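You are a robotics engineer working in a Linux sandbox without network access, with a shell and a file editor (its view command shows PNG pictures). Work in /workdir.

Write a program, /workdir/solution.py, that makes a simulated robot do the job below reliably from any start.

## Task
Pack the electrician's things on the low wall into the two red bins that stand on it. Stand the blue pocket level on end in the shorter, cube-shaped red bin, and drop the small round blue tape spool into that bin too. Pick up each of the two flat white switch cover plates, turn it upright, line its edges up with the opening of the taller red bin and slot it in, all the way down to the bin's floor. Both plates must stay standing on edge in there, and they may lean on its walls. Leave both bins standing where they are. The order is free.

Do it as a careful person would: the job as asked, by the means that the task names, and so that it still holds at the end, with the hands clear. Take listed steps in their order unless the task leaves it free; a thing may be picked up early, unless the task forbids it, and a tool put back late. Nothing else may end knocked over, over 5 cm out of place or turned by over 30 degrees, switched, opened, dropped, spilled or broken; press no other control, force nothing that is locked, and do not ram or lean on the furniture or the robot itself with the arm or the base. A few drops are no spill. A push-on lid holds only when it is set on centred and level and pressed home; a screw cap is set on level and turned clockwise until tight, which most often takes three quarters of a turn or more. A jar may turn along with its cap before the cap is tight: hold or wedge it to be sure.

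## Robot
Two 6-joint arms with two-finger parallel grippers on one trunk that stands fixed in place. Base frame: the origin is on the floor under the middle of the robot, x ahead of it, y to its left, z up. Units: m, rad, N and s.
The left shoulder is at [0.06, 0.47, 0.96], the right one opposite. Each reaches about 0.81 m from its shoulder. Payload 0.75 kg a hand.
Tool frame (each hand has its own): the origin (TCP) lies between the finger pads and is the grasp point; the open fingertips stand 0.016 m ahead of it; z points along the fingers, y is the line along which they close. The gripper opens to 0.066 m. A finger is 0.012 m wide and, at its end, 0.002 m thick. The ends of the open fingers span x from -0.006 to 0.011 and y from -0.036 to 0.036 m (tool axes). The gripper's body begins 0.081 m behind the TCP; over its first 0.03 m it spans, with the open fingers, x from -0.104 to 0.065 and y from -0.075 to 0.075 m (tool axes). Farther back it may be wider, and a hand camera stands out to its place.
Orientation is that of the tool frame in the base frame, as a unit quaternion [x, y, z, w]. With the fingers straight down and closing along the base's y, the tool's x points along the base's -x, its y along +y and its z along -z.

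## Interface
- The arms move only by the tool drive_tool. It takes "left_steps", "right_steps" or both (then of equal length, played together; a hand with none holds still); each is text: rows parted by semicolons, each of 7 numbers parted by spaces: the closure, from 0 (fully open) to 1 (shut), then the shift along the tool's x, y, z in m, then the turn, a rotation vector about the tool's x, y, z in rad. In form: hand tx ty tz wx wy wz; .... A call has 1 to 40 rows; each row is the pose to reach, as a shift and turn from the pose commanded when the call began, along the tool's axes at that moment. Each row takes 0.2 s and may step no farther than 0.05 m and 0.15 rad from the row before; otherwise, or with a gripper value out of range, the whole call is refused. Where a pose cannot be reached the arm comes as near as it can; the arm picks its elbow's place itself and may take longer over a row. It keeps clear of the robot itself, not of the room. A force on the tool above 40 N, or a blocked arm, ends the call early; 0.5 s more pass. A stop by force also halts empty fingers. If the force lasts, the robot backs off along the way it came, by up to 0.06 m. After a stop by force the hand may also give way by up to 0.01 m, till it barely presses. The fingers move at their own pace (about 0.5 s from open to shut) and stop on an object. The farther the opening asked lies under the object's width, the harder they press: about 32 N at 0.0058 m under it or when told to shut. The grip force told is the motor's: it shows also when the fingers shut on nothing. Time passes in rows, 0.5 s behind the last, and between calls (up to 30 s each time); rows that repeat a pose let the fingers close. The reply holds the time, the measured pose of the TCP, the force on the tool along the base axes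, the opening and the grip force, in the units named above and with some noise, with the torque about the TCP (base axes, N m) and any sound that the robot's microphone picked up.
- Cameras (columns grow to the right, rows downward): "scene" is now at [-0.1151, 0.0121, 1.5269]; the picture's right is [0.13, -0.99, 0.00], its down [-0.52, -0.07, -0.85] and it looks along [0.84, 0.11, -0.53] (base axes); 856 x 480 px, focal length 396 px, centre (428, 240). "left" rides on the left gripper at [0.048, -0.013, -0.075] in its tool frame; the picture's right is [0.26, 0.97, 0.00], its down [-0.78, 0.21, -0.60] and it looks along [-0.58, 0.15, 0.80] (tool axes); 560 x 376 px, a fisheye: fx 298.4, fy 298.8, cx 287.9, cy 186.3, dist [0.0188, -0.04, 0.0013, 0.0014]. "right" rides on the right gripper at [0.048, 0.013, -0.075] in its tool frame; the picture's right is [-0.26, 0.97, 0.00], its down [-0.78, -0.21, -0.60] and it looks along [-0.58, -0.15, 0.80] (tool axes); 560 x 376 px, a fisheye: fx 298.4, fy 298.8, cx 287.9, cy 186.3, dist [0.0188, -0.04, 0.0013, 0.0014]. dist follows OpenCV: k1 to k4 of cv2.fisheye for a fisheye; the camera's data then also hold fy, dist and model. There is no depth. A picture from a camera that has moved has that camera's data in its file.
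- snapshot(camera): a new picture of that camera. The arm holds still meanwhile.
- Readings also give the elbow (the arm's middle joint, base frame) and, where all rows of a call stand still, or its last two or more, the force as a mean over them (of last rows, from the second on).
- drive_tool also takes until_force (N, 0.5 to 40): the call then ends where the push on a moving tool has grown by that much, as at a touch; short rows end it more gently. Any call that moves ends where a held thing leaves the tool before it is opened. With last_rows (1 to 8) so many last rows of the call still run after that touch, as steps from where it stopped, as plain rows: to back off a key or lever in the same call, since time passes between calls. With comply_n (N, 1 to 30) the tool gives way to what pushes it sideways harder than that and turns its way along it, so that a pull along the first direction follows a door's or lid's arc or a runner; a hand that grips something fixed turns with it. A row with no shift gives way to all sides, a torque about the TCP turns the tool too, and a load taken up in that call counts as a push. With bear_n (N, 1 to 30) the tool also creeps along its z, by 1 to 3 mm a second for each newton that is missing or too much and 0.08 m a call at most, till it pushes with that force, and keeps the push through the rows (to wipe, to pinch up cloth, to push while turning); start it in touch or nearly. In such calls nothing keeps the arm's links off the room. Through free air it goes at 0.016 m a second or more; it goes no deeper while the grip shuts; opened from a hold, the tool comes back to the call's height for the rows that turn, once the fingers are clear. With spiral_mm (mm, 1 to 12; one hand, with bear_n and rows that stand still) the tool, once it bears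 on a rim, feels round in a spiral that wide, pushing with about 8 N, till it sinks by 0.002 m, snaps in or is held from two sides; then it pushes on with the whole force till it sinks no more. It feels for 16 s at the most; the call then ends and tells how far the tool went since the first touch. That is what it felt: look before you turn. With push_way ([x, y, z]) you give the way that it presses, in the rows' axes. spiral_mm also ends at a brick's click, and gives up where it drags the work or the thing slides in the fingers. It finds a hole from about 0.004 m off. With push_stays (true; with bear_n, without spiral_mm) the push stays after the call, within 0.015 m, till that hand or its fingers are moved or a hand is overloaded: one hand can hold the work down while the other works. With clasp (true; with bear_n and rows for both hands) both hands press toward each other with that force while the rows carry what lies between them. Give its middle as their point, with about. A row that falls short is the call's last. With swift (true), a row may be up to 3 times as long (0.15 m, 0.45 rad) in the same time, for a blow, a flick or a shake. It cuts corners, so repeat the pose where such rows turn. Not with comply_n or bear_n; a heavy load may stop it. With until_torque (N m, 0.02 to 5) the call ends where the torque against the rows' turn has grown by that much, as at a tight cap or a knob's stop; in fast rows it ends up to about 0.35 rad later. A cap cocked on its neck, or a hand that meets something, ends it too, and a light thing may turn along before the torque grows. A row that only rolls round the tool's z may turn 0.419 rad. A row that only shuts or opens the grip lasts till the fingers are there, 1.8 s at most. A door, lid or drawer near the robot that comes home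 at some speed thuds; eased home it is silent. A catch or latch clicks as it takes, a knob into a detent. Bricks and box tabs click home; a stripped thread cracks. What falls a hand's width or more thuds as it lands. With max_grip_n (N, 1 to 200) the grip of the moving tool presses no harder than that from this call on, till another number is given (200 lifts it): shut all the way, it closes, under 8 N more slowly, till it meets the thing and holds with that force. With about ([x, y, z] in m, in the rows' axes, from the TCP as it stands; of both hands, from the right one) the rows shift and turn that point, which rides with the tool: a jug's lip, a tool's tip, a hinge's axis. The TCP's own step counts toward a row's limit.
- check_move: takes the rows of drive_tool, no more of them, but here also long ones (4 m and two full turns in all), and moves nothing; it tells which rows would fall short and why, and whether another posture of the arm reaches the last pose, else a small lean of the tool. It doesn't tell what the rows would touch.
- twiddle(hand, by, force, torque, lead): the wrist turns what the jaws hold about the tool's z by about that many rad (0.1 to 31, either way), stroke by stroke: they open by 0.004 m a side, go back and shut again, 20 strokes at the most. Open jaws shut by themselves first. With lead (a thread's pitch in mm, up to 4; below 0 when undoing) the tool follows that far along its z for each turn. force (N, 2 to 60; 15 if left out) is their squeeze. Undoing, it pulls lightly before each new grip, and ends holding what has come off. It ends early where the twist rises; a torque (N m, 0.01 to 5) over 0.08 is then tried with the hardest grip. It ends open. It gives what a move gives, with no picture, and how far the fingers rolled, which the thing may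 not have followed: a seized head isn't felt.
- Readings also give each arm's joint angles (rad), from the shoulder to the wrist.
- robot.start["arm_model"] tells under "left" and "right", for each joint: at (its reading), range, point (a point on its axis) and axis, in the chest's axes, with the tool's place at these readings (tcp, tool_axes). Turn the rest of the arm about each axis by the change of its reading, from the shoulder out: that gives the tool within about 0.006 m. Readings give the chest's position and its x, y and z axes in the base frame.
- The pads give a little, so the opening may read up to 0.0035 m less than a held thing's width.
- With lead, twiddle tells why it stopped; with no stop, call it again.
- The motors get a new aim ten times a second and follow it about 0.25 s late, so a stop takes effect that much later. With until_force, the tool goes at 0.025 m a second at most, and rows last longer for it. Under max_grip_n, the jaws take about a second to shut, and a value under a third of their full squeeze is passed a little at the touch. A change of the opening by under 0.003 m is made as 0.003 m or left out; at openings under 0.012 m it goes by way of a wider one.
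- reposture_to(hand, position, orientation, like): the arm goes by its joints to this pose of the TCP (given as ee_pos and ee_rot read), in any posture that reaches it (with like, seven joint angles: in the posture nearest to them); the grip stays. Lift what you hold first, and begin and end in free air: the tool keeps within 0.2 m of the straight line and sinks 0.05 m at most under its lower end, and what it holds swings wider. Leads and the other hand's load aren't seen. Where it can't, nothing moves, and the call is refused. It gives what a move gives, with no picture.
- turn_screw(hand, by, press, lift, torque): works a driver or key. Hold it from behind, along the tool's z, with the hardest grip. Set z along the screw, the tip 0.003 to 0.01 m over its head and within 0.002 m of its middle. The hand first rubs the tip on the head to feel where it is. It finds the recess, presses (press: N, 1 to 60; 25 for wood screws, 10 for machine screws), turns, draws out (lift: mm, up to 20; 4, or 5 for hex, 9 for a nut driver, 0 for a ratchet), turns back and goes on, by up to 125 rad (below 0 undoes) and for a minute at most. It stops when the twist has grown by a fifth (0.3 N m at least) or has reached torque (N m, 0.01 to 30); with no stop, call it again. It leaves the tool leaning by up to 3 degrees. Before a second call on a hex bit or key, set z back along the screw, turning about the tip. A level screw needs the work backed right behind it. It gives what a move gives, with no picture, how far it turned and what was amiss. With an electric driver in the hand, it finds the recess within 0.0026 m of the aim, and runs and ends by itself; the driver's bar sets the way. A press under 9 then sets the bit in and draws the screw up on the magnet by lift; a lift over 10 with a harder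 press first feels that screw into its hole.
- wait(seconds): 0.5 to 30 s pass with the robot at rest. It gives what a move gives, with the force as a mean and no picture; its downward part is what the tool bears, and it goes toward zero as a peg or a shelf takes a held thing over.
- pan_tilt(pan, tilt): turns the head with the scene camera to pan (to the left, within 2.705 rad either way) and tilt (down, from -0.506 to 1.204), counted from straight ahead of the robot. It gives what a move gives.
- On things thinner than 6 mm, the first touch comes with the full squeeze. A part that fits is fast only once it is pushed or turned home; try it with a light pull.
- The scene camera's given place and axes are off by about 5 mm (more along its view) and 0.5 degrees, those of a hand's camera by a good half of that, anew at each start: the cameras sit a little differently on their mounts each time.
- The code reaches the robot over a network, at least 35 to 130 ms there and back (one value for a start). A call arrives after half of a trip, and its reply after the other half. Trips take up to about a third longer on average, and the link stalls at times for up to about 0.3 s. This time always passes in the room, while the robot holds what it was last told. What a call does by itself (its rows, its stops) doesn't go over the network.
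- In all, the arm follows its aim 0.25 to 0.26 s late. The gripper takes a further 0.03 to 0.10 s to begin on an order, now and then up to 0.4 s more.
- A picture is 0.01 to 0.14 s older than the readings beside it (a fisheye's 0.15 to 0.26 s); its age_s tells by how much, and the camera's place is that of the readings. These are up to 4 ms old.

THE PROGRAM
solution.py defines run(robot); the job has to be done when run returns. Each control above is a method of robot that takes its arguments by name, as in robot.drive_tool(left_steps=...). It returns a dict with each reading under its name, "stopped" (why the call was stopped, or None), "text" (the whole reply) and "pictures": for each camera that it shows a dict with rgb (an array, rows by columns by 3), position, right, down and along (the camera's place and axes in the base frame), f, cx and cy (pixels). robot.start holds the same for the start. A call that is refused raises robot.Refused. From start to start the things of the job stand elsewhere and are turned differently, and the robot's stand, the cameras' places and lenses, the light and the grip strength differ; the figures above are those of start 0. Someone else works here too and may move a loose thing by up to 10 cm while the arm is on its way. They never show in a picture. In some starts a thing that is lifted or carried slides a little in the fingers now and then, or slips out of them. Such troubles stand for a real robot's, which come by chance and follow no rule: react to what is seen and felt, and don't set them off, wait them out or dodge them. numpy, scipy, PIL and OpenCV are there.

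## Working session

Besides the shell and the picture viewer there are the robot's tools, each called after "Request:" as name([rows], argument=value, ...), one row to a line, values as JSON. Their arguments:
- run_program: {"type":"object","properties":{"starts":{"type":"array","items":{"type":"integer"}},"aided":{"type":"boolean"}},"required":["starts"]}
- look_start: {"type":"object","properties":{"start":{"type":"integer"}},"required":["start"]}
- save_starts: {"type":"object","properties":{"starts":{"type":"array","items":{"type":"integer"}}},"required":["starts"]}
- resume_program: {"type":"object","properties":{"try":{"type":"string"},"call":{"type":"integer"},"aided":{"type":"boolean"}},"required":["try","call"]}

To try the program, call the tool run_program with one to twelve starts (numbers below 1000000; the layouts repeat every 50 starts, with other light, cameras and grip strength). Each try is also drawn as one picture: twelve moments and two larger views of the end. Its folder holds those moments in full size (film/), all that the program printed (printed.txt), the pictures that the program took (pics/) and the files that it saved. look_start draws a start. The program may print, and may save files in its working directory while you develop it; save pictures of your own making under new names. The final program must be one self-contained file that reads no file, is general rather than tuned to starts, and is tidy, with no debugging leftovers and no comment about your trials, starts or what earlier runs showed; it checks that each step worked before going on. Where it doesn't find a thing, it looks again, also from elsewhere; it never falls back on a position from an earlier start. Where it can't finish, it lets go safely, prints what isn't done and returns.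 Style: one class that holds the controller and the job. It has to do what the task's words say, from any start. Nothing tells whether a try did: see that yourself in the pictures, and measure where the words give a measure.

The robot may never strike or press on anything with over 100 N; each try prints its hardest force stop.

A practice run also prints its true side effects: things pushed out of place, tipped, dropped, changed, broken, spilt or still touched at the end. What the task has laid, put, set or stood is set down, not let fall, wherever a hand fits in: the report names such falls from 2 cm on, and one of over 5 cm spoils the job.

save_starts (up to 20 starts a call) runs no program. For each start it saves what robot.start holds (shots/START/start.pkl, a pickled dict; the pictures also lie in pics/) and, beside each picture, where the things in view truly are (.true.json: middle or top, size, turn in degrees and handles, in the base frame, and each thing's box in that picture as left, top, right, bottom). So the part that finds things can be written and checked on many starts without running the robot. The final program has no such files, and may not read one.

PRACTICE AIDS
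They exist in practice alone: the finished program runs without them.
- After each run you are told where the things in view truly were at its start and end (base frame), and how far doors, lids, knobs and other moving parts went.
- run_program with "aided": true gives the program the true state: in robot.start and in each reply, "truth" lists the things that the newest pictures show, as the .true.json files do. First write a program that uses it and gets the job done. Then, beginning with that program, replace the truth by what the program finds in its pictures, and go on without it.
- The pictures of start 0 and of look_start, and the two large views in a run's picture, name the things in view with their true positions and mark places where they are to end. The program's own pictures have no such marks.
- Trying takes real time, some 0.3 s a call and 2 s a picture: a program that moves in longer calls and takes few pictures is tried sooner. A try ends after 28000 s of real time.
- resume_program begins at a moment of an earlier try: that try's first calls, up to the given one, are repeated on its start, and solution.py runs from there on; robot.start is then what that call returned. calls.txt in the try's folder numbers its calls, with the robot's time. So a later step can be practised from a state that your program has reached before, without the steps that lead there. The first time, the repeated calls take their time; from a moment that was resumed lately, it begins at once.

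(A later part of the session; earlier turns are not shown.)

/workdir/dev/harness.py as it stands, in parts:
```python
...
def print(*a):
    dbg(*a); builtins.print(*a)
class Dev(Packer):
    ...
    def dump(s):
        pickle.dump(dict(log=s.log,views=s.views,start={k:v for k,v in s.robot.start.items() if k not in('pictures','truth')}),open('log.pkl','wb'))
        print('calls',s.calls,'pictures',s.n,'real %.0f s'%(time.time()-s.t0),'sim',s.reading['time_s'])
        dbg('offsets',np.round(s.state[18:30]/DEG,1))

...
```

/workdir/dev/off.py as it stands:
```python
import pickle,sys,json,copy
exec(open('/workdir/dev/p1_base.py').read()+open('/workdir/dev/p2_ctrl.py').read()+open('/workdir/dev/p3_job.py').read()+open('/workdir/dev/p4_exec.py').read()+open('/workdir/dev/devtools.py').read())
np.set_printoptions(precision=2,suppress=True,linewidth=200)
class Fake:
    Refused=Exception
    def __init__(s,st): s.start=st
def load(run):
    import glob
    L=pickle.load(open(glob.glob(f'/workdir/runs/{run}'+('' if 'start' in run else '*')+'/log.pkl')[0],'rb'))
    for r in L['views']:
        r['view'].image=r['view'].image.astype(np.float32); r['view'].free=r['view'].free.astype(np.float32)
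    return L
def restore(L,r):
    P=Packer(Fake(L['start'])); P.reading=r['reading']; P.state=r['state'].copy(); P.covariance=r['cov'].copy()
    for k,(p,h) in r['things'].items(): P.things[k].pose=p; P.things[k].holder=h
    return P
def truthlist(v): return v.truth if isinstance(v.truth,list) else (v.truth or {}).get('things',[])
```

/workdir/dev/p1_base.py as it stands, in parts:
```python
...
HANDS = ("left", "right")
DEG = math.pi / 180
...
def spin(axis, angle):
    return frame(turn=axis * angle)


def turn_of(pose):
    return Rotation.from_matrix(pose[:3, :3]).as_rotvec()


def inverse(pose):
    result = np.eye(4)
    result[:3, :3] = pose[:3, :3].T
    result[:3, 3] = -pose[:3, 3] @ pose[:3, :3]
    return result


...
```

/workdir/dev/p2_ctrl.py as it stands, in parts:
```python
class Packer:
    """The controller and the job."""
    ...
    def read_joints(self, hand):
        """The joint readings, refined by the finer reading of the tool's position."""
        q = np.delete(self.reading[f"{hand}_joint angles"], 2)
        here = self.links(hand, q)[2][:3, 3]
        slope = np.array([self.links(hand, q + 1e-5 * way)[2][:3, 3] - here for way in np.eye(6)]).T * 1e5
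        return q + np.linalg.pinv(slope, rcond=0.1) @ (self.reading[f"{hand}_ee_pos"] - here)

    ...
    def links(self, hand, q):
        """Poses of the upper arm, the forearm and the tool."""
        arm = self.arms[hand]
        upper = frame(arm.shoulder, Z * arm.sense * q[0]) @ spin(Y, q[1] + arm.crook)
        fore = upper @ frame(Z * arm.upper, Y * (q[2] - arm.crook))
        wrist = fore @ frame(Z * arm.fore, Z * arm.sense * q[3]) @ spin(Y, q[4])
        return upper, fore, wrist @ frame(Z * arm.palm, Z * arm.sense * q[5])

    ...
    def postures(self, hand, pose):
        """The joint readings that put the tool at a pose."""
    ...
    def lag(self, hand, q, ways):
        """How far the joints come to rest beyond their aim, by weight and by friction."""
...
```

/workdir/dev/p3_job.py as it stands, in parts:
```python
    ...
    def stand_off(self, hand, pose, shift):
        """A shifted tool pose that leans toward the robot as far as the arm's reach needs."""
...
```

Request:
run_program(starts=[2,5,6,7,8,9,10,11,12,13], aided=true)

```text
start 2: the program ran to its end; ended at 324 s after 278 calls; force stops 0; side effects: none; picture: runs/021_start2/film.png
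truly, at the start (base frame, m): pocket level middle [0.589, 0.236, 0.883], turned -106.0 degrees; thread tape spool middle [0.569, 0.048, 0.878], turned 177.0 degrees; switch cover plate middle [0.55, -0.33, 0.875], turned -90.0 degrees; switch cover plate middle [0.56, -0.447, 0.875], turned -90.0 degrees; tall parts bin middle [0.561, -0.18, 0.939], turned -25.0 degrees; parts bin middle [0.57, 0.42, 0.919], turned -90.0 degrees
truly, at the end (base frame, m): pocket level middle [0.596, 0.396, 0.961], turned -42.0 degrees; parts bin top [0.57, 0.42, 0.876], turned -90.0 degrees; thread tape spool middle [0.56, 0.43, 0.882], turned -178.0 degrees; tall parts bin top [0.561, -0.18, 0.876], turned -25.0 degrees; switch cover plate middle [0.556, -0.195, 0.931], turned 65.0 degrees; bottle cap middle [0.575, -0.69, 1.162], turned -90.0 degrees; steel water bottle middle [0.575, -0.69, 0.997], turned -90.0 degrees; sealed wire nut pack middle [0.564, -0.576, 0.906], turned -100.0 degrees; shed door key middle [0.531, 0.619, 0.873], turned to -0.0 degrees (shut -22.0, open 22.0); parts bin middle [0.57, 0.42, 0.919], turned -90.0 degrees; key bunch middle [0.57, 0.557, 0.879], turned -90.0 degrees; side door key middle [0.57, 0.639, 0.873], turned to 0.0 degrees (shut -22.0, open 22.0)
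truly, parts that move: shed door key turns from -22 (shut) to 22 (open) degrees: -0 at the start, -0 to -0 on the way, -0 at the end; side door key turns from -22 (shut) to 22 (open) degrees: 0 at the start, 0 to 0 on the way, 0 at the end; front door key turns from -22 (shut) to 22 (open) degrees: 0 at the start, 0 to 0 on the way, 0 at the end
Setback: the second plate isn't where it was
calls 278 pictures 67 real 417 s sim 324.2

start 5: the program ran to its end; ended at 315 s after 254 calls; force stops 0; side effects: none; picture: runs/021_start5/film.png
truly, at the start (base frame, m): pocket level middle [0.57, 0.271, 0.883], turned -87.0 degrees; thread tape spool middle [0.562, 0.087, 0.878], turned 61.0 degrees; switch cover plate middle [0.576, -0.325, 0.875], turned 169.0 degrees; switch cover plate middle [0.56, -0.447, 0.875], turned -90.0 degrees; tall parts bin middle [0.571, -0.123, 0.939], turned -64.0 degrees; shed door key middle [0.531, 0.619, 0.873], turned to -0.0 degrees (shut -22.0, open 22.0); side door key middle [0.57, 0.639, 0.873], turned to 0.0 degrees (shut -22.0, open 22.0); key bunch middle [0.57, 0.557, 0.879], turned -90.0 degrees
truly, at the end (base frame, m): pocket level middle [0.595, 0.396, 0.961], turned -44.0 degrees; parts bin top [0.57, 0.42, 0.876], turned -90.0 degrees; thread tape spool middle [0.557, 0.431, 0.882], turned 51.0 degrees; switch cover plate middle [0.576, -0.119, 0.924], turned 23.0 degrees; tall parts bin top [0.572, -0.123, 0.876], turned -67.0 degrees; switch cover plate middle [0.57, -0.122, 0.924], turned -157.0 degrees; bottle cap middle [0.575, -0.691, 1.162], turned -90.0 degrees; steel water bottle middle [0.575, -0.691, 0.997], turned -90.0 degrees; sealed wire nut pack middle [0.564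, -0.576, 0.906], turned -100.0 degrees; shed door key middle [0.531, 0.619, 0.873], turned to -0.0 degrees (shut -22.0, open 22.0); parts bin middle [0.57, 0.42, 0.919], turned -90.0 degrees; key bunch middle [0.57, 0.557, 0.879], turned -90.0 degrees; side door key middle [0.57, 0.639, 0.873], turned to 0.0 degrees (shut -22.0, open 22.0)
truly, parts that move: shed door key turns from -22 (shut) to 22 (open) degrees: -0 at the start, -0 to -0 on the way, -0 at the end; side door key turns from -22 (shut) to 22 (open) degrees: 0 at the start, 0 to 0 on the way, 0 at the end; front door key turns from -22 (shut) to 22 (open) degrees: 0 at the start, 0 to 0 on the way, 0 at the end
The first plate is in its bin, but has come to lean by over 30 degrees.
The second plate is in its bin, but has come to lean by over 30 degrees.
calls 254 pictures 57 real 376 s sim 315.0

start 6: the program ran to its end; ended at 403 s after 379 calls; force stops 0; side effects: torpedo is still touched; picture: runs/021_start6/film.png
truly, at the start (base frame, m): pocket level middle [0.58, 0.259, 0.883], turned -92.0 degrees; thread tape spool middle [0.552, 0.081, 0.878], turned -26.0 degrees; switch cover plate middle [0.562, -0.302, 0.875], turned -1.0 degrees; switch cover plate middle [0.56, -0.447, 0.875], turned -90.0 degrees; bottle cap middle [0.575, -0.69, 1.162], turned -90.0 degrees; sealed wire nut pack middle [0.564, -0.576, 0.906], turned -100.0 degrees; steel water bottle middle [0.575, -0.69, 0.997], turned -90.0 degrees; shed door key middle [0.531, 0.619, 0.873], turned to -0.0 degrees (shut -22.0, open 22.0); side door key middle [0.57, 0.639, 0.873], turned to 0.0 degrees (shut -22.0, open 22.0); key bunch middle [0.57, 0.557, 0.879], turned -90.0 degrees
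truly, at the end (base frame, m): pocket level middle [0.604, 0.485, 1.059], turned -87.0 degrees; parts bin top [0.58, 0.473, 0.876], turned 89.0 degrees; thread tape spool middle [0.552, 0.081, 0.878], turned -26.0 degrees; parts bin middle [0.58, 0.473, 0.919], turned 89.0 degrees; scribe strip middle [0.665, 0.61, 0.876], turned -86.0 degrees; bottle cap middle [0.575, -0.69, 1.162], turned -90.0 degrees; steel water bottle middle [0.575, -0.69, 0.997], turned -90.0 degrees; sealed wire nut pack middle [0.565, -0.576, 0.906], turned -102.0 degrees; white rag middle [0.615, 0.81, 0.882], its own corners [[0.491, 0.863, 0.81], [0.582, 0.672, 0.883], [0.775, 0.753, 0.875], [0.645, 0.952, 0.877]], 67% lying open
truly, parts that move: shed door key turns from -22 (shut) to 22 (open) degrees: -0 at the start, -0 to -0 on the way, -0 at the end; side door key turns from -22 (shut) to 22 (open) degrees: 0 at the start, 0 to 0 on the way, 0 at the end; front door key turns from -22 (shut) to 22 (open) degrees: 0 at the start, -1.6 to 0 on the way, -1.6 at the end
Setback: the level has met something on its way down
Setback: the cube bin isn't found
Setback: the cube bin isn't found
Setback: the cube bin isn't found
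Setback: no way found to put the level back
Setback: no way found to put the level back
Setback: no way found to put the level back
Setback: the cube bin isn't found
Setback: the cube bin isn't found
Setback: the cube bin isn't found
Setback: the cube bin isn't found
Setback: no way found to put the level back
Setback: no way found to put the level back
Setback: no way found to put the level back
Setback: no way found to put the level back
Setback: no way found to put the level back
Setback: no way found to put the level back
Setback: no way found to put the level back
Setback: no way found to put the level back
Setback: no way found to put the level back
Setback: the cube bin isn't where it was
Setback: the cube bin isn't found
Setback: the cube bin isn't found
Setback: the cube bin isn't found
Setback: no way found to put the level back
Setback: no way found to put the level back
Setback: no way found to put the level back
Setback: the cube bin isn't found
Setback: the cube bin isn't found
Setback: the cube bin isn't found
Setback: the cube bin isn't found
Setback: no way found to put the level back
Setback: no way found to put the level back
Setback: no way found to put the level back
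Setback: no way found to put the level back
Setback: no way found to put the level back
Setback: no way found to put the level back
Not done: the level isn't packed.
Not done: the spool isn't packed.
calls 379 pictures 102 real 545 s sim 402.8

start 7: the program ran to its end; ended at 352 s after 314 calls; force stops 0; side effects: none; picture: runs/021_start7/film.png
truly, at the start (base frame, m): pocket level middle [0.557, 0.135, 0.883], turned 55.0 degrees; thread tape spool middle [0.547, -0.023, 0.878], turned 6.0 degrees; switch cover plate middle [0.55, -0.33, 0.875], turned -90.0 degrees; switch cover plate middle [0.56, -0.447, 0.875], turned -90.0 degrees; tall parts bin middle [0.552, -0.171, 0.939], turned -82.0 degrees
truly, at the end (base frame, m): pocket level middle [0.602, 0.425, 0.961], turned 171.0 degrees; parts bin top [0.57, 0.437, 0.876], turned 109.0 degrees; thread tape spool middle [0.553, 0.444, 0.882], turned 35.0 degrees; tall parts bin top [0.551, -0.171, 0.876], turned -82.0 degrees; bottle cap middle [0.575, -0.69, 1.162], turned -90.0 degrees; steel water bottle middle [0.575, -0.69, 0.997], turned -90.0 degrees; sealed wire nut pack middle [0.564, -0.576, 0.906], turned -100.0 degrees; shed door key middle [0.531, 0.619, 0.873], turned to -0.0 degrees (shut -22.0, open 22.0); parts bin middle [0.57, 0.437, 0.919], turned 109.0 degrees; key bunch middle [0.57, 0.557, 0.879], turned -90.0 degrees; side door key middle [0.57, 0.639, 0.873], turned to 0.0 degrees (shut -22.0, open 22.0)
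truly, parts that move: shed door key turns from -22 (shut) to 22 (open) degrees: -0 at the start, -0 to -0 on the way, -0 at the end; side door key turns from -22 (shut) to 22 (open) degrees: 0 at the start, 0 to 0 on the way, 0 at the end; front door key turns from -22 (shut) to 22 (open) degrees: 0 at the start, 0 to 0 on the way, 0 at the end
Setback: the left arm was stopped: stopped in row 5 (left hand): the held thing left the tool; the commanded pose is now the measured one
calls 314 pictures 77 real 422 s sim 351.9

start 8: the program ran to its end; ended at 357 s after 284 calls; force stops 0; side effects: none; picture: runs/021_start8/film.png
truly, at the start (base frame, m): pocket level middle [0.575, 0.28, 0.883], turned 72.0 degrees; thread tape spool middle [0.599, 0.097, 0.878], turned -99.0 degrees; switch cover plate middle [0.568, -0.215, 0.875], turned 48.0 degrees; switch cover plate middle [0.56, -0.397, 0.875], turned -90.0 degrees; bottle cap middle [0.575, -0.64, 1.162], turned -90.0 degrees; steel water bottle middle [0.575, -0.64, 0.997], turned -90.0 degrees; sealed wire nut pack middle [0.564, -0.526, 0.906], turned -100.0 degrees; parts bin middle [0.558, 0.443, 0.919], turned -87.0 degrees; tall parts bin middle [0.561, -0.069, 0.939], turned -19.0 degrees
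truly, at the end (base frame, m): pocket level middle [0.585, 0.423, 0.961], turned 136.0 degrees; parts bin top [0.559, 0.443, 0.876], turned -87.0 degrees; thread tape spool middle [0.548, 0.45, 0.882], turned -97.0 degrees; tall parts bin top [0.561, -0.069, 0.876], turned -18.0 degrees; switch cover plate middle [0.557, -0.081, 0.931], turned 72.0 degrees; bottle cap middle [0.575, -0.64, 1.162], turned -90.0 degrees; steel water bottle middle [0.575, -0.64, 0.997], turned -90.0 degrees; parts bin middle [0.559, 0.443, 0.919], turned -87.0 degrees; sealed wire nut pack middle [0.565, -0.526, 0.906], turned -101.0 degrees; shed door key middle [0.531, 0.669, 0.873], turned to -0.0 degrees (shut -22.0, open 22.0); key bunch middle [0.57, 0.607, 0.879], turned -90.0 degrees; side door key middle [0.57, 0.689, 0.873], turned to 0.0 degrees (shut -22.0, open 22.0)
truly, parts that move: shed door key turns from -22 (shut) to 22 (open) degrees: -0 at the start, -0 to -0 on the way, -0 at the end; side door key turns from -22 (shut) to 22 (open) degrees: 0 at the start, 0 to 0 on the way, 0 at the end; front door key turns from -22 (shut) to 22 (open) degrees: 0 at the start, 0 to 0 on the way, 0 at the end
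Setback: the second plate isn't where it was
calls 284 pictures 63 real 422 s sim 356.5

start 9: the program ran to its end; ended at 271 s after 252 calls; force stops 0; side effects: none; picture: runs/021_start9/film.png
truly, at the start (base frame, m): pocket level middle [0.589, 0.232, 0.883], turned -78.0 degrees; thread tape spool middle [0.545, -0.028, 0.878], turned 140.0 degrees; switch cover plate middle [0.559, -0.284, 0.875], turned -126.0 degrees; switch cover plate middle [0.568, -0.424, 0.875], turned -19.0 degrees; tall parts bin middle [0.572, -0.144, 0.939], turned -19.0 degrees; shed door key middle [0.531, 0.619, 0.873], turned to -0.0 degrees (shut -22.0, open 22.0); side door key middle [0.57, 0.639, 0.873], turned to 0.0 degrees (shut -22.0, open 22.0); key bunch middle [0.57, 0.557, 0.879], turned -90.0 degrees
truly, at the end (base frame, m): pocket level middle [0.612, 0.451, 0.961], turned -151.0 degrees; parts bin top [0.582, 0.431, 0.876], turned 82.0 degrees; thread tape spool middle [0.574, 0.427, 0.882], turned -145.0 degrees; switch cover plate middle [0.574, -0.158, 0.93], turned 71.0 degrees; bottle cap middle [0.575, -0.691, 1.162], turned -90.0 degrees; steel water bottle middle [0.575, -0.691, 0.997], turned -90.0 degrees; sealed wire nut pack middle [0.564, -0.576, 0.906], turned -100.0 degrees; shed door key middle [0.531, 0.619, 0.873], turned to -0.0 degrees (shut -22.0, open 22.0); key bunch middle [0.57, 0.557, 0.879], turned -90.0 degrees; parts bin middle [0.582, 0.431, 0.919], turned 82.0 degrees; side door key middle [0.57, 0.639, 0.873], turned to 0.0 degrees (shut -22.0, open 22.0)
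truly, parts that move: shed door key turns from -22 (shut) to 22 (open) degrees: -0 at the start, -0 to -0 on the way, -0 at the end; side door key turns from -22 (shut) to 22 (open) degrees: 0 at the start, 0 to 0 on the way, 0 at the end; front door key turns from -22 (shut) to 22 (open) degrees: 0 at the start, 0 to 0 on the way, 0 at the end
Setback: the cube bin isn't where it was
calls 252 pictures 57 real 363 s sim 271.4

start 10: the program ran to its end; ended at 432 s after 370 calls; force stops 0; side effects: none; picture: runs/021_start10/film.png
truly, at the start (base frame, m): pocket level middle [0.586, 0.26, 0.883], turned -78.0 degrees; thread tape spool middle [0.55, 0.095, 0.878], turned -77.0 degrees; switch cover plate middle [0.559, -0.317, 0.875], turned 148.0 degrees; switch cover plate middle [0.56, -0.447, 0.875], turned -90.0 degrees; tall parts bin middle [0.579, -0.154, 0.939], turned -94.0 degrees
truly, at the end (base frame, m): pocket level middle [0.608, 0.424, 0.961], turned 135.0 degrees; parts bin top [0.577, 0.441, 0.876], turned -170.0 degrees; switch cover plate middle [0.598, -0.16, 0.924], turned -5.0 degrees; switch cover plate middle [0.591, -0.159, 0.924], turned 175.0 degrees; bottle cap middle [0.575, -0.69, 1.162], turned -90.0 degrees; steel water bottle middle [0.575, -0.69, 0.997], turned -90.0 degrees; sealed wire nut pack middle [0.564, -0.576, 0.906], turned -100.0 degrees; shed door key middle [0.531, 0.619, 0.873], turned to -0.0 degrees (shut -22.0, open 22.0); parts bin middle [0.577, 0.441, 0.919], turned -170.0 degrees; key bunch middle [0.57, 0.557, 0.879], turned -90.0 degrees; side door key middle [0.57, 0.639, 0.873], turned to 0.0 degrees (shut -22.0, open 22.0)
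truly, parts that move: shed door key turns from -22 (shut) to 22 (open) degrees: -0 at the start, -0 to -0 on the way, -0 at the end; side door key turns from -22 (shut) to 22 (open) degrees: 0 at the start, 0 to 0 on the way, 0 at the end; front door key turns from -22 (shut) to 22 (open) degrees: 0 at the start, 0 to 0 on the way, 0 at the end
Setback: the right hand finds no way to reach the second plate
Setback: the right hand finds no way to reach the second plate
Setback: the right hand finds no way to reach the second plate
calls 370 pictures 89 real 501 s sim 432.3

start 11: the program ran to its end; ended at 408 s after 334 calls; force stops 0; side effects: none; picture: runs/021_start11/film.png
truly, at the start (base frame, m): pocket level middle [0.575, 0.204, 0.883], turned 60.0 degrees; thread tape spool middle [0.577, 0.033, 0.878], turned 3.0 degrees; switch cover plate middle [0.55, -0.33, 0.875], turned -90.0 degrees; switch cover plate middle [0.56, -0.447, 0.875], turned -90.0 degrees; tall parts bin middle [0.58, -0.07, 0.939], turned -102.0 degrees
truly, at the end (base frame, m): pocket level middle [0.583, 0.45, 0.961], turned -131.0 degrees; parts bin top [0.557, 0.433, 0.876], turned -17.0 degrees; thread tape spool middle [0.545, 0.426, 0.882], turned 61.0 degrees; bottle cap middle [0.575, -0.69, 1.162], turned -90.0 degrees; steel water bottle middle [0.575, -0.69, 0.997], turned -90.0 degrees; sealed wire nut pack middle [0.562, -0.576, 0.906], turned -99.0 degrees; shed door key middle [0.531, 0.619, 0.873], turned to -0.0 degrees (shut -22.0, open 22.0); parts bin middle [0.557, 0.433, 0.919], turned -17.0 degrees; key bunch middle [0.57, 0.557, 0.879], turned -90.0 degrees; side door key middle [0.57, 0.639, 0.873], turned to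 0.0 degrees (shut -22.0, open 22.0)
truly, parts that move: shed door key turns from -22 (shut) to 22 (open) degrees: -0 at the start, -0 to -0 on the way, -0 at the end; side door key turns from -22 (shut) to 22 (open) degrees: 0 at the start, 0 to 0 on the way, 0 at the end; front door key turns from -22 (shut) to 22 (open) degrees: 0 at the start, 0 to 0 on the way, 0 at the end
Setback: the second plate isn't where it was
calls 334 pictures 83 real 480 s sim 407.7

start 12: the program ran to its end; ended at 387 s after 317 calls; force stops 0; side effects: none; picture: runs/021_start12/film.png
truly, at the start (base frame, m): pocket level middle [0.573, 0.269, 0.883], turned -59.0 degrees; thread tape spool middle [0.583, 0.106, 0.878], turned -150.0 degrees; switch cover plate middle [0.55, -0.33, 0.875], turned -90.0 degrees; switch cover plate middle [0.56, -0.447, 0.875], turned -90.0 degrees; tall parts bin middle [0.569, -0.069, 0.939], turned -57.0 degrees; shed door key middle [0.531, 0.619, 0.873], turned to -0.0 degrees (shut -22.0, open 22.0); side door key middle [0.57, 0.639, 0.873], turned to 0.0 degrees (shut -22.0, open 22.0); key bunch middle [0.57, 0.557, 0.879], turned -90.0 degrees
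truly, at the end (base frame, m): pocket level middle [0.611, 0.42, 0.961], turned 133.0 degrees; parts bin top [0.583, 0.433, 0.876], turned -166.0 degrees; thread tape spool middle [0.57, 0.443, 0.882], turned -142.0 degrees; switch cover plate middle [0.579, -0.074, 0.932], turned 168.0 degrees; tall parts bin top [0.568, -0.069, 0.876], turned -58.0 degrees; switch cover plate middle [0.567, -0.059, 0.933], turned 156.0 degrees; bottle cap middle [0.575, -0.69, 1.162], turned -90.0 degrees; steel water bottle middle [0.575, -0.69, 0.997], turned -90.0 degrees; sealed wire nut pack middle [0.564, -0.576, 0.906], turned -100.0 degrees; shed door key middle [0.531, 0.619, 0.873], turned to -0.0 degrees (shut -22.0, open 22.0); key bunch middle [0.57, 0.557, 0.879], turned -90.0 degrees; parts bin middle [0.583, 0.433, 0.919], turned -166.0 degrees; side door key middle [0.57, 0.639, 0.873], turned to 0.0 degrees (shut -22.0, open 22.0)
truly, parts that move: shed door key turns from -22 (shut) to 22 (open) degrees: -0 at the start, -0 to -0 on the way, -0 at the end; side door key turns from -22 (shut) to 22 (open) degrees: 0 at the start, 0 to 0 on the way, 0 at the end; front door key turns from -22 (shut) to 22 (open) degrees: 0 at the start, 0 to 0 on the way, 0 at the end
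Setback: the spool isn't where it was
Setback: a path is out of the right arm's reach
calls 317 pictures 74 real 465 s sim 386.9

start 13: the program ran to its end; ended at 340 s after 292 calls; force stops 0; side effects: none; picture: runs/021_start13/film.png
truly, at the start (base frame, m): pocket level middle [0.582, 0.254, 0.883], turned 78.0 degrees; thread tape spool middle [0.561, 0.002, 0.878], turned -40.0 degrees; switch cover plate middle [0.55, -0.33, 0.875], turned -90.0 degrees; switch cover plate middle [0.56, -0.447, 0.875], turned -90.0 degrees; tall parts bin middle [0.575, -0.171, 0.939], turned 158.0 degrees; parts bin middle [0.57, 0.42, 0.919], turned -90.0 degrees
truly, at the end (base frame, m): pocket level middle [0.598, 0.397, 0.961], turned 141.0 degrees; parts bin top [0.572, 0.42, 0.876], turned -90.0 degrees; thread tape spool middle [0.563, 0.436, 0.882], turned -46.0 degrees; tall parts bin top [0.573, -0.171, 0.876], turned 158.0 degrees; switch cover plate middle [0.568, -0.184, 0.931], turned -112.0 degrees; bottle cap middle [0.575, -0.69, 1.162], turned -90.0 degrees; steel water bottle middle [0.575, -0.69, 0.997], turned -90.0 degrees; sealed wire nut pack middle [0.564, -0.576, 0.906], turned -100.0 degrees; shed door key middle [0.531, 0.619, 0.873], turned to -0.0 degrees (shut -22.0, open 22.0); parts bin middle [0.572, 0.42, 0.919], turned -90.0 degrees; key bunch middle [0.57, 0.557, 0.879], turned -90.0 degrees; side door key middle [0.57, 0.639, 0.873], turned to 0.0 degrees (shut -22.0, open 22.0)
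truly, parts that move: shed door key turns from -22 (shut) to 22 (open) degrees: -0 at the start, -0 to -0 on the way, -0 at the end; side door key turns from -22 (shut) to 22 (open) degrees: 0 at the start, 0 to 0 on the way, 0 at the end; front door key turns from -22 (shut) to 22 (open) degrees: 0 at the start, 0 to 0 on the way, 0 at the end
calls 292 pictures 69 real 429 s sim 339.7
```

```bash
cd /workdir/dev; cat > sum.sh <<'EOF'
#!/bin/bash
# slotting outcomes of runs
for d in "$@"; do echo "== $(basename $d)"; grep -E "TRUTH.*switch|SLOTTED|Setback|RECONS|STOP|REFUSED|Trace|Error" $d/debug.txt | sed "s/'switch c', //g; s/('tall par'/(bin/; s/  */ /g" | uniq | head -${N:-14} | cut -c1-${W:-150}; done
EOF
chmod +x sum.sh; ./sum.sh ../runs/021_start{2,5,7,8,9,10,11,12,13}
```

```text
== 021_start2
 RECONSIDER v24 second plate 0.13/0.10/111 False moved 0 mm 0°
Setback: the second plate isn't where it was
 TRUTH v46 [((0.553, -0.2, 0.932), 63.0), (bin, (0.561, -0.18, 0.939), -25.0)]
 SLOTTED second plate planned [180. -2. -5.] score 0.52 [180. -2. -1.]
 RECONSIDER v47 first plate 0.67/0.10/124 True moved 4 mm 0°
 TRUTH v67 [((0.553, -0.2, 0.931), 65.0), ((0.556, -0.195, 0.931), 65.0), (bin, (0.561, -0.18, 0.939), -25.0)]
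 SLOTTED first plate planned [180. 4. -5.] score 0.35 [180. 4. -1.]
== 021_start5
 REFUSED 31 reposture_to it found no way there; nothing moved
 REFUSED 35 reposture_to it found no way there; nothing moved
 TRUTH v36 [((0.572, -0.122, 0.922), 26.0), (bin, (0.571, -0.123, 0.939), -64.0)]
 SLOTTED second plate planned [-45. 0. 5.] score 0.51 [ 0. 31. -1.]
 TRUTH v57 [((0.576, -0.119, 0.924), 23.0), ((0.57, -0.122, 0.924), -157.0), (bin, (0.572, -0.123, 0.939), -67.0)]
 SLOTTED first plate planned [ 0. -4. 12.] score 0.32 [ 0. 31. -1.]
== 021_start7
 STOP 28 stopped in row 5 (left hand): the held thing left the tool; the commanded pose is now the measured one
Setback: the left arm was stopped: stopped in row 5 (left hand): the held thing left the tool; the commanded pose is now the measured one
 RECONSIDER v14 level 0.66/0.23/86 True moved 4 mm 1°
 TRUTH v56 [((0.531, -0.176, 0.931), -172.0), (bin, (0.552, -0.171, 0.939), -82.0)]
 SLOTTED second plate planned [0. 2. 5.] score 0.57 [0. 2. 1.]
 TRUTH v77 [((0.531, -0.176, 0.931), -172.0), ((0.538, -0.179, 0.931), 8.0), (bin, (0.551, -0.171, 0.939), -82.0)]
 SLOTTED first plate planned [ 0. -4. 5.] score 0.12 [ 0. -4. 1.]
== 021_start8
 RECONSIDER v32 second plate 0.60/0.38/84 False moved 0 mm 0°
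Setback: the second plate isn't where it was
 TRUTH v42 [((0.557, -0.088, 0.931), 72.0), (bin, (0.561, -0.069, 0.939), -18.0)]
 SLOTTED second plate planned [180. -2. -5.] score 0.48 [180. -2. -1.]
 TRUTH v63 [((0.556, -0.088, 0.931), 72.0), ((0.557, -0.081, 0.931), 72.0), (bin, (0.561, -0.069, 0.939), -18.0)]
 SLOTTED first plate planned [180. 6. -5.] score 0.35 [180. 6. -1.]
== 021_start9
 RECONSIDER v21 cube bin 0.74/0.34/51 False moved 0 mm 0°
Setback: the cube bin isn't where it was
 RECONSIDER v25 cube bin 0.32/0.10/117 True moved 4 mm 3°
 TRUTH v44 [((0.567, -0.163, 0.931), -109.0), (bin, (0.573, -0.145, 0.939), -19.0)]
 SLOTTED first plate planned [180. 0. -5.] score 0.46 [180. 0. -1.]
 TRUTH v57 [((0.567, -0.163, 0.931), -109.0), ((0.574, -0.158, 0.93), 71.0), (bin, (0.573, -0.145, 0.939), -19.0)]
 SLOTTED second plate planned [180. 8. -5.] score 0.19 [180. 8. -1.]
== 021_start10
 RECONSIDER v15 spool 0.30/0.18/106 True moved 11 mm 0°
 RECONSIDER v29 second plate 0.39/0.18/48 True moved 8 mm 1°
Setback: the right hand finds no way to reach the second plate
 RECONSIDER v38 second plate 0.46/0.22/50 True moved 7 mm 1°
Setback: the right hand finds no way to reach the second plate
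 RECONSIDER v47 second plate 0.51/0.27/52 True moved 8 mm 0°
Setback: the right hand finds no way to reach the second plate
 TRUTH v64 [((0.571, -0.158, 0.933), -4.0), (bin, (0.579, -0.154, 0.939), -95.0)]
 SLOTTED second plate planned [0. 0. 5.] score 0.74 [ 0. 12. 0.]
 RECONSIDER v89 tall bin 0.24/0.04/120 True moved 13 mm 1°
 TRUTH v89 [((0.598, -0.16, 0.924), -5.0), ((0.591, -0.159, 0.924), 175.0), (bin, (0.593, -0.156, 0.939), -95.0)]
 SLOTTED first plate planned [ 0. -4. 8.] score 0.17 [ 0. -4. -1.]
== 021_start11
 RECONSIDER v24 second plate 0.08/0.00/120 False moved 0 mm 0°
Setback: the second plate isn't where it was
 RECONSIDER v58 tall bin 0.43/0.08/134 True moved 4 mm 1°
 TRUTH v58 [((0.559, -0.07, 0.931), -11.0), (bin, (0.578, -0.074, 0.939), -101.0)]
 SLOTTED second plate planned [0. 2. 5.] score 0.30 [0. 2. 1.]
 RECONSIDER v78 first plate 0.58/0.39/16 False moved 0 mm 0°
 TRUTH v83 [((0.558, -0.069, 0.931), -11.0), ((0.565, -0.074, 0.931), 168.0), (bin, (0.578, -0.074, 0.939), -101.0)]
 SLOTTED first plate planned [ 0. -8. 5.] score 0.06 [ 0. -8. 1.]
== 021_start12
 RECONSIDER v10 level 0.71/0.29/74 True moved 9 mm 3°
 RECONSIDER v11 level 0.57/0.13/106 True moved 14 mm 1°
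 RECONSIDER v17 spool 0.00/0.00/111 False moved 0 mm 0°
Setback: the spool isn't where it was
 TRUTH v44 [((0.565, -0.063, 0.933), -25.0), (bin, (0.569, -0.069, 0.939), -57.0)]
 SLOTTED second plate planned [-45. 0. 5.] score 0.66 [-45. 0. 0.]
 RECONSIDER v45 first plate 0.67/0.09/122 True moved 5 mm 1°
Setback: a path is out of the right arm's reach
 TRUTH v74 [((0.579, -0.074, 0.932), 168.0), ((0.567, -0.059, 0.933), 156.0), (bin, (0.568, -0.069, 0.939), -58.0)]
 SLOTTED first plate planned [-45. -2. 8.] score 0.28 [-45. -2. 0.]
== 021_start13
 TRUTH v48 [((0.564, -0.187, 0.93), -112.0), (bin, (0.573, -0.171, 0.939), 158.0)]
 SLOTTED second plate planned [180. 0. -5.] score 0.46 [180. 0. -1.]
 TRUTH v69 [((0.564, -0.189, 0.931), -112.0), ((0.568, -0.184, 0.931), -112.0), (bin, (0.573, -0.171, 0.939), 158.0)]
 SLOTTED first plate planned [180. 6. -5.] score 0.32 [180. 6. -1.]
```

```bash
cd /workdir/dev; head -32 ../runs/021_start6/debug.txt | cut -c1-230
```

```text
 v03 c9 scene sur 5 wall 0.99/43; tall 0.79/57; cube 0.93/47 (-4,-4,0,0°); leve 0.78/43 (-3,-4,-0,0°); spoo 0.51/24 (-3,-4,0,0°); firs 0.96/32 (-5,-4,-0,-0°); seco 0.65/32 (2,-5,-0,-1°);
 v04 c12 left sur 8 wall 0.99/43; cube 0.82/130 (-5,-1,0,-1°); leve 0.57/47 (-4,-4,-0,0°);
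 v05 c15 left sur 6 cube 0.80/126 (-4,-1,0,-0°); leve 0.77/96 (-3,-4,-0,0°);
  PLAN level 0.7s ('cl 0.0118', array([ 0.56,  0.79,  0.73, -0.23,  1.52,  2.14]), '')
 v06 c18 left sur 4 cube 0.90/142 (-4,-0,0,-0°); leve 0.88/154 (-5,-2,-0,0°);
 v07 c21 left sur 2 cube 0.89/100 (-5,1,0,-0°); leve 0.91/145 (-5,-1,-0,0°);
 v08 c24 left sur 1 cube 0.90/78 (-4,1,0,-0°); leve 0.95/136 (-5,-0,-0,-0°);
   c25 gap 0.000 -> 0.0322
 v09 c28 left sur 4 cube 0.91/52 (-4,1,1,-0°); leve 0.96/82 (-5,0,-0,-0°);
  PLAN cube bin 0.0s ('cl 0.0200', array([ 0.38,  0.83,  0.57, -1.24,  1.88, -1.65]), '')
   ROUTE [(577, 258, 914), (579, 258, 988), (581, 258, 1017), (583, 279, 1039), (585, 313, 1054), (587, 348, 1066), (589, 382, 1075), (591, 417, 1079), (593, 451, 1070)]
 v10 c38 left sur 3 cube 0.98/35 (-5,0,1,-1°); leve 0.46/65 (-7,-4,-0,28°);
 v11 c40 scene sur 1 wall 0.99/35; tall 0.79/57; cube 0.98/14 (-5,1,1,-1°); leve 0.46/7 (-7,-4,-0,19°); spoo 0.50/24 (-4,-0,0,0°); firs 0.96/32 (-6,-2,-0,-0°); seco 0.67/32 (0,-3,-0,-1°);
Setback: the level has met something on its way down
 v12 c47 scene sur 0 wall 0.99/35; tall 0.76/57; leve 0.36/6 (-7,-7,-1,18°); spoo 0.51/24 (-4,-0,0,0°); firs 0.96/32 (-6,-3,-0,-0°); seco 0.72/32 (0,-3,-0,-1°);
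 v13 c50 scene sur 9 wall 0.99/34; tall 0.73/56; leve 0.04/5 (-6,-6,-1,5°); spoo 0.49/24 (-1,1,0,0°); firs 0.82/31 (-4,1,-0,-0°); seco 0.57/31 (2,-0,-0,-1°);
 v14 c53 scene sur 2 wall 0.99/35; tall 0.76/57; leve 0.27/9 (-5,-7,-1,3°); spoo 0.51/24 (-1,0,0,0°); firs 0.96/32 (-3,0,-0,-0°); seco 0.60/32 (3,-0,-0,-1°);
 v15 c56 scene sur 0 wall 0.98/35; tall 0.80/57; leve 0.25/7 (-5,-8,-2,4°); spoo 0.51/24 (-1,0,0,0°); firs 0.98/32 (-3,0,-0,-0°); seco 0.57/32 (3,-0,-0,-1°);
 v16 c59 right sur 7 wall 0.97/30; tall 0.90/48 (-2,0,1,1°); firs 0.97/110 (-3,-0,-0,-0°); seco 0.04/98 (3,-0,-0,-1°);
 v17 c63 right sur 2 tall 0.82/53 (-2,0,1,1°); firs 0.88/90 (-3,-0,-0,-0°); seco 0.07/109 (3,0,-0,-1°);
 v18 c66 right sur 7 tall 0.88/119 (-1,1,1,0°); spoo 0.94/43 (-1,1,0,0°); firs 0.98/8 (-2,-0,-0,-0°); seco 0.11/50 (3,0,-0,-1°);
Setback: the cube bin isn't found
 v19 c71 scene sur 0 wall 0.98/35; tall 0.80/58; leve 0.31/7 (-5,-7,-2,10°); spoo 0.49/24 (-1,1,0,0°); firs 0.87/32 (-2,-0,-0,-0°); seco 0.70/32 (3,0,-0,-1°);
 v20 c74 scene sur 1 wall 0.99/34; tall 0.79/56; leve 0.27/7 (-4,-7,-2,8°); spoo 0.47/24 (-0,1,0,0°); firs 0.87/31 (-2,-0,-0,-0°); seco 0.55/31 (4,-0,-0,-1°);
 v21 c77 scene sur 1 wall 0.99/35; tall 0.78/57; leve 0.18/10 (-4,-7,-1,6°); spoo 0.51/24 (0,1,0,0°); firs 0.95/32 (-1,-0,-0,-0°); seco 0.65/32 (4,-0,-0,-1°);
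 v22 c80 scene sur 0 wall 0.99/34; tall 0.79/57; leve 0.30/7 (-4,-7,-1,7°); spoo 0.51/24 (0,1,0,0°); firs 0.92/32 (-1,-0,-0,-0°); seco 0.63/32 (4,-0,-0,-1°);
 v23 c83 right sur 3 wall 0.96/31; tall 0.90/47 (-1,1,0,0°); firs 0.94/109 (-2,-0,-0,-0°); seco 0.05/98 (4,0,-0,-0°);
 v24 c87 right sur 1 tall 0.86/54 (-0,1,0,0°); firs 0.90/90 (-2,-0,-0,-0°); seco 0.07/109 (3,0,-0,-0°);
 v25 c90 right sur 4 tall 0.86/119 (0,1,0,-0°); spoo 0.93/43 (0,2,0,0°); firs 0.94/8 (-1,-0,-0,-0°); seco 0.14/50 (3,0,-0,-0°);
Setback: the cube bin isn't found
 v26 c95 scene sur 0 wall 0.98/34; tall 0.81/58; leve 0.28/7 (-4,-7,-1,8°); spoo 0.49/24 (0,1,0,0°); firs 0.90/32 (-1,-1,-0,-0°); seco 0.62/32 (3,-0,-0,-0°);
Setback: the cube bin isn't found
```

```bash
cd /workdir/dev; cat t20.py; python3 t20.py 021_start6 36 46 left | cut -c1-220; python3 sheet.py 3 0.6 ../runs/021_start6/v09* ../runs/021_start6/v10* ../runs/021_start6/v11* ../runs/021_start6/v12*; cat sheet.py
```

```text
exec(open('/workdir/dev/off.py').read())
np.set_printoptions(precision=3,suppress=True,linewidth=200)
L=load(sys.argv[1]); a,b=int(sys.argv[2]),int(sys.argv[3]); h=sys.argv[4] if len(sys.argv)>4 else 'right'
for e in L['log']:
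    if a<=e['n']<=b:
        r=e['reply']; R=Rotation.from_quat(r[h+'_ee_rot']).as_matrix()
        print(e['n'],e['control'],r['time_s'],np.array(r[h+'_ee_pos']),'z',R[:,2],'y',R[:,1],'F',r[h+'_contact_force'],'gap',r[h+'_finger_gap'],'q',np.delete(r[h+'_joint angles'],2),'goal',e['goal'][h],r.get('stopped'))
        if e['control']=='drive_tool': print('      ',str(e['args'])[:400])
36 reposture_to 38.7 [0.598 0.446 1.096] z [ 0.11   0.926 -0.362] y [ 0.992 -0.125 -0.017] F [-29.0, 11.8, -8.4] gap 0.0314 q [ 0.384  0.826  0.583 -1.232  1.874 -1.649] goal [ 0.382  0.828  0.573 -1.24   1.876 -1.651] N
37 wait 39.8 [0.599 0.447 1.096] z [ 0.109  0.926 -0.361] y [ 0.992 -0.123 -0.016] F [-23.0, 9.4, -6.0] gap 0.0314 q [ 0.384  0.827  0.581 -1.232  1.874 -1.649] goal [ 0.382  0.828  0.573 -1.24   1.876 -1.651] None
39 wait 41.1 [0.599 0.447 1.096] z [ 0.11   0.926 -0.362] y [ 0.992 -0.125 -0.017] F [-20.4, 7.4, -6.5] gap 0.0314 q [ 0.384  0.827  0.581 -1.232  1.874 -1.649] goal [ 0.382  0.828  0.573 -1.24   1.876 -1.651] None
41 drive_tool 42.4 [0.599 0.449 1.094] z [ 0.109  0.916 -0.387] y [ 0.992 -0.124 -0.015] F [30.4, -13.3, 2.8] gap 0.0314 q [ 0.375  0.824  0.572 -1.206  1.873 -1.653] goal [ 0.376  0.811  0.59  -1.212  1.866 -1.645] None
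       {'left_steps': '1.00000 0.01650 -0.00486 -0.00288 -0.02576 -0.03800 -0.03447; 1.00000 0.01650 -0.00486 -0.00288 -0.02576 -0.03800 -0.03447'}
42 drive_tool 44.2 [0.595 0.451 1.066] z [ 0.111  0.911 -0.397] y [ 0.993 -0.115  0.014] F [16.8, -7.6, 3.6] gap 0.0314 q [ 0.375  0.763  0.775 -1.159  1.815 -1.485] goal [ 0.376  0.785  0.771 -1.167  1.817 -1.49 ] None
       {'left_steps': '1.00000 -0.00767 -0.00039 0.00306 0.00215 -0.00132 -0.00073; 1.00000 -0.01530 -0.00076 0.00613 0.00416 -0.00246 -0.00143; 1.00000 -0.02290 -0.00111 0.00919 0.00608 -0.00347 -0.00211; 1.00000 -0.030
43 drive_tool 45.1 [0.594 0.451 1.071] z [ 0.112  0.91  -0.399] y [ 0.993 -0.12   0.006] F [-16.5, 6.0, -8.2] gap 0.0314 q [ 0.374  0.761  0.761 -1.161  1.82  -1.508] goal [ 0.376  0.786  0.751 -1.172  1.824 -1.51 ] None
       {'left_steps': '1.00000 0.00887 -0.00067 -0.00334 0.00264 0.00429 0.00002; 1.00000 0.00887 -0.00067 -0.00334 0.00264 0.00429 0.00002'}
44 drive_tool 46.7 [0.599 0.447 1.096] z [ 0.108  0.925 -0.363] y [ 0.992 -0.123 -0.018] F [-29.6, 13.4, -8.8] gap 0.0314 q [ 0.382  0.829  0.576 -1.232  1.876 -1.653] goal [ 0.382  0.828  0.573 -1.24   1.876 -1.651] Non
       {'left_steps': '1.00000 -0.00808 0.00448 0.00229 0.01222 0.01099 0.03588; 1.00000 0.00266 0.00523 -0.00216 0.00968 0.01210 0.03680; 1.00000 0.01343 0.00602 -0.00661 0.00692 0.01348 0.03779; 1.00000 0.01174 0.00675
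45 pan_tilt 47.8 [0.599 0.447 1.096] z [ 0.108  0.926 -0.363] y [ 0.992 -0.122 -0.017] F [-26.9, 12.8, -8.3] gap 0.0314 q [ 0.382  0.829  0.574 -1.232  1.878 -1.653] goal [ 0.382  0.828  0.573 -1.24   1.876 -1.651] None
46 wait 48.8 [0.599 0.447 1.096] z [ 0.11   0.926 -0.362] y [ 0.992 -0.124 -0.016] F [-24.4, 11.9, -7.3] gap 0.0314 q [ 0.382  0.831  0.574 -1.232  1.878 -1.653] goal [ 0.382  0.828  0.573 -1.24   1.876 -1.651] None
import sys,glob,os
from PIL import Image, ImageDraw
def sheet(files,cols=3,scale=1.0,out='/tmp/a.png'):
    ims=[Image.open(f).convert('RGB') for f in files]
    w=int(max(i.width for i in ims)*scale); h=int(max(i.height for i in ims)*scale)
    W=Image.new('RGB',(w*cols,h*((len(ims)+cols-1)//cols)))
    for k,(i,f) in enumerate(zip(ims,files)):
        i=i.resize((int(i.width*scale),int(i.height*scale)),Image.LANCZOS); ImageDraw.Draw(i).text((3,3),os.path.basename(f),fill=(255,255,0))
        W.paste(i,(w*(k%cols),h*(k//cols)))
    W.save(out)
if __name__=='__main__':
    sheet(sys.argv[3:],int(sys.argv[1]),float(sys.argv[2]))
```

```bash
cd /workdir/dev; cat > t25.py <<'EOF'
exec(open('off.py').read())
import glob
np.set_printoptions(precision=3,suppress=True,linewidth=200)
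rows=[]
for f in sorted(glob.glob(f'../runs/{sys.argv[1]}*/log.pkl')):
    L=pickle.load(open(f,'rb')); P=Packer(Fake(L['start'])); prev=None; last={h:None for h in HANDS}
    for e in L['log']:
        if e['control'] in('drive_tool','reposture_to'):
            for h in HANDS:
                if e['args'].get('hand')==h or h+'_steps' in e['args']:
                    r=e['reply']; P.reading=r; q=P.read_joints(h); g=e['goal'][h]
                    if last[h] is not None and not r['stopped']:
                        d=(P.links(h,q)[2]-P.links(h,g)[2])[:3,3]
                        rows.append(dict(run=f.split('/')[2],n=e['n'],c=e['control'][0],h=h,q=q,g=g,dg=g-last[h][1],dq=q-last[h][0],d=d,held=e['held'][h],ways=e['ways'][h],trim=e['trim'][h],bend=g[2]-P.arms[h].crook,gap=r[h+'_finger_gap'],lag=P.lag(h,g,np.zeros(6))))
                    last[h]=q,g
pickle.dump(rows,open('/tmp/rows.pkl','wb'))
R=[r for r in rows if r['c']=='d' and r['held'] and np.abs(r['dg']).max()>.002]
d=np.array([r['d'] for r in R]); print(len(R),np.percentile(np.abs(d)*1e3,[50,90,97,100],axis=0))
for r in R:
    if abs(r['d'][2])>.0055 and np.abs(r['dg']).max()>.04: print(r['run'][4:],r['n'],r['h'][0],'bend %.2f'%r['bend'],np.round(r['d']*1e3),'dg',r['dg'][1:3],'err',(r['q']-r['g'])[1:5],r['ways'][1:3])
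EOF
python3 t25.py 02
```

```text
332 [[ 0.6    0.881  1.338]
 [ 1.531  1.969  3.537]
 [ 1.879  2.414  5.769]
 [ 2.857  3.058 14.78 ]]
start10 361 r bend 0.69 [ 1.  2. 11.] dg [0.02  0.048] err [-0.015 -0.001  0.01  -0.009] [1. 1.]
start12 287 r bend 0.28 [-1. -2. 15.] dg [ 0.085 -0.092] err [-0.03   0.014 -0.001 -0.016] [ 1. -1.]
start6 42 l bend 0.58 [-2.  1.  9.] dg [-0.025  0.181] err [-0.022  0.004  0.008 -0.002] [-1.  1.]
start6 331 l bend 0.35 [ 0. -1. -6.] dg [ 0.043 -0.198] err [0.006 0.003 0.012 0.003] [1. 1.]
start8 52 l bend 1.88 [0. 2. 6.] dg [0.008 0.006] err [-0.01  -0.    -0.009 -0.003] [1. 1.]
```

```bash
cd /workdir/dev; python3 sheet.py 2 0.7 ../runs/021_start6/v09* ../runs/021_start6/v10* ../runs/021_start6/v11* ../runs/021_start6/v12*; cat > t26.py <<'EOF'
exec(open('off.py').read())
np.set_printoptions(precision=3,suppress=True,linewidth=200)
L=load('021_start6'); V={r['n']:r for r in L['views']}
lay=V[8]['things']['level'][0]
for n in (9,10,11,12,13,20,40):
    P=restore(L,V[n]); g=P.level.pose; print(n,g[:3,3],turn_of(inverse(V[9]['things']['level'][0])@g)/DEG,P.state[18:24]/DEG)
    for end in (0,math.pi):
        down=lay@spin(Z,end)@inverse(g); print('   ',P.postures('left',down),P.postures('left',P.stand_off('left',down,Z*.04)))
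EOF
python3 t26.py | cut -c1-200
```

```text
9 [-0.033  0.     0.022] [0. 0. 0.] [ 1.485 -0.007  0.062 -3.68   1.287  0.92 ]
    [] [array([ 0.51 ,  0.776,  0.806, -0.179,  1.455,  2.094]), array([ 0.51 ,  0.776,  0.806,  2.962, -1.5  , -1.048])]
    [array([ 0.209,  0.702,  1.078,  0.324,  1.295, -1.447]), array([ 0.209,  0.702,  1.078, -2.817, -1.34 ,  1.695])] [array([ 0.209,  0.675,  0.991,  0.319,  1.405, -1.417]), array([ 0.209,  0.675, 
10 [-0.033 -0.001  0.024] [ 0.027  2.81  -0.764] [ 1.463 -0.019  0.079 -3.62   1.307  0.893]
    [] [array([ 0.527,  0.809,  0.75 , -0.221,  1.51 ,  2.119]), array([ 0.527,  0.809,  0.75 ,  2.921, -1.556, -1.022])]
    [array([ 0.189,  0.696,  1.095,  0.375,  1.28 , -1.469]), array([ 0.189,  0.696,  1.095, -2.767, -1.326,  1.673])] [array([ 0.189,  0.668,  1.01 ,  0.368,  1.387, -1.434]), array([ 0.189,  0.668, 
11 [-0.032 -0.001  0.023] [ 0.099  3.806 -0.922] [ 1.498  0.021 -0.02  -3.599  1.425  1.06 ]
    [] [array([ 0.53 ,  0.818,  0.74 , -0.236,  1.52 ,  2.124]), array([ 0.53 ,  0.818,  0.74 ,  2.905, -1.57 , -1.018])]
    [array([ 0.184,  0.696,  1.104,  0.393,  1.271, -1.481]), array([ 0.184,  0.696,  1.104, -2.748, -1.32 ,  1.661])] [array([ 0.184,  0.666,  1.022,  0.385,  1.377, -1.444]), array([ 0.184,  0.666, 
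12 [-0.032 -0.001  0.023] [ 0.016  4.307 -0.937] [ 1.519  0.029  0.03  -3.592  1.423  1.065]
    [] [array([ 0.532,  0.826,  0.729, -0.243,  1.529,  2.125]), array([ 0.532,  0.826,  0.729,  2.898, -1.579, -1.017])]
    [array([ 0.18 ,  0.694,  1.11 ,  0.403,  1.264, -1.488]), array([ 0.18 ,  0.694,  1.11 , -2.739, -1.314,  1.653])] [array([ 0.18 ,  0.664,  1.029,  0.394,  1.369, -1.451]), array([ 0.18 ,  0.664, 
13 [-0.032 -0.001  0.023] [-0.008  4.427 -0.941] [ 1.518  0.037  0.035 -3.585  1.422  1.07 ]
    [] [array([ 0.536,  0.752,  0.87 , -0.256,  1.401,  2.171]), array([ 0.536,  0.752,  0.87 ,  2.886, -1.451, -0.971])]
    [array([ 0.179,  0.694,  1.112,  0.405,  1.262, -1.49 ]), array([ 0.179,  0.694,  1.112, -2.737, -1.312,  1.651])] [array([ 0.179,  0.663,  1.031,  0.396,  1.367, -1.453]), array([ 0.179,  0.663, 
20 [-0.033 -0.001  0.023] [-0.055  4.608 -0.815] [ 1.412  0.418 -0.674 -3.793  1.198  0.962]
    [] [array([ 0.539,  0.748,  0.88 , -0.255,  1.408,  2.172]), array([ 0.539,  0.748,  0.88 ,  2.887, -1.45 , -0.97 ])]
    [array([ 0.179,  0.687,  1.126,  0.412,  1.265, -1.494]), array([ 0.179,  0.687,  1.126, -2.729, -1.306,  1.647])] [array([ 0.179,  0.656,  1.046,  0.403,  1.369, -1.456]), array([ 0.179,  0.656, 
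40 [-0.033 -0.001  0.022] [-0.07   4.772 -0.758] [ 1.371  0.595 -1.033 -3.918  1.08   0.898]
    [] [array([ 0.54 ,  0.746,  0.884, -0.255,  1.412,  2.173]), array([ 0.54 ,  0.746,  0.884,  2.886, -1.449, -0.969])]
    [array([ 0.179,  0.684,  1.133,  0.418,  1.266, -1.496]), array([ 0.179,  0.684,  1.133, -2.724, -1.303,  1.645])] [array([ 0.179,  0.653,  1.053,  0.409,  1.37 , -1.458]), array([ 0.179,  0.653, 
```

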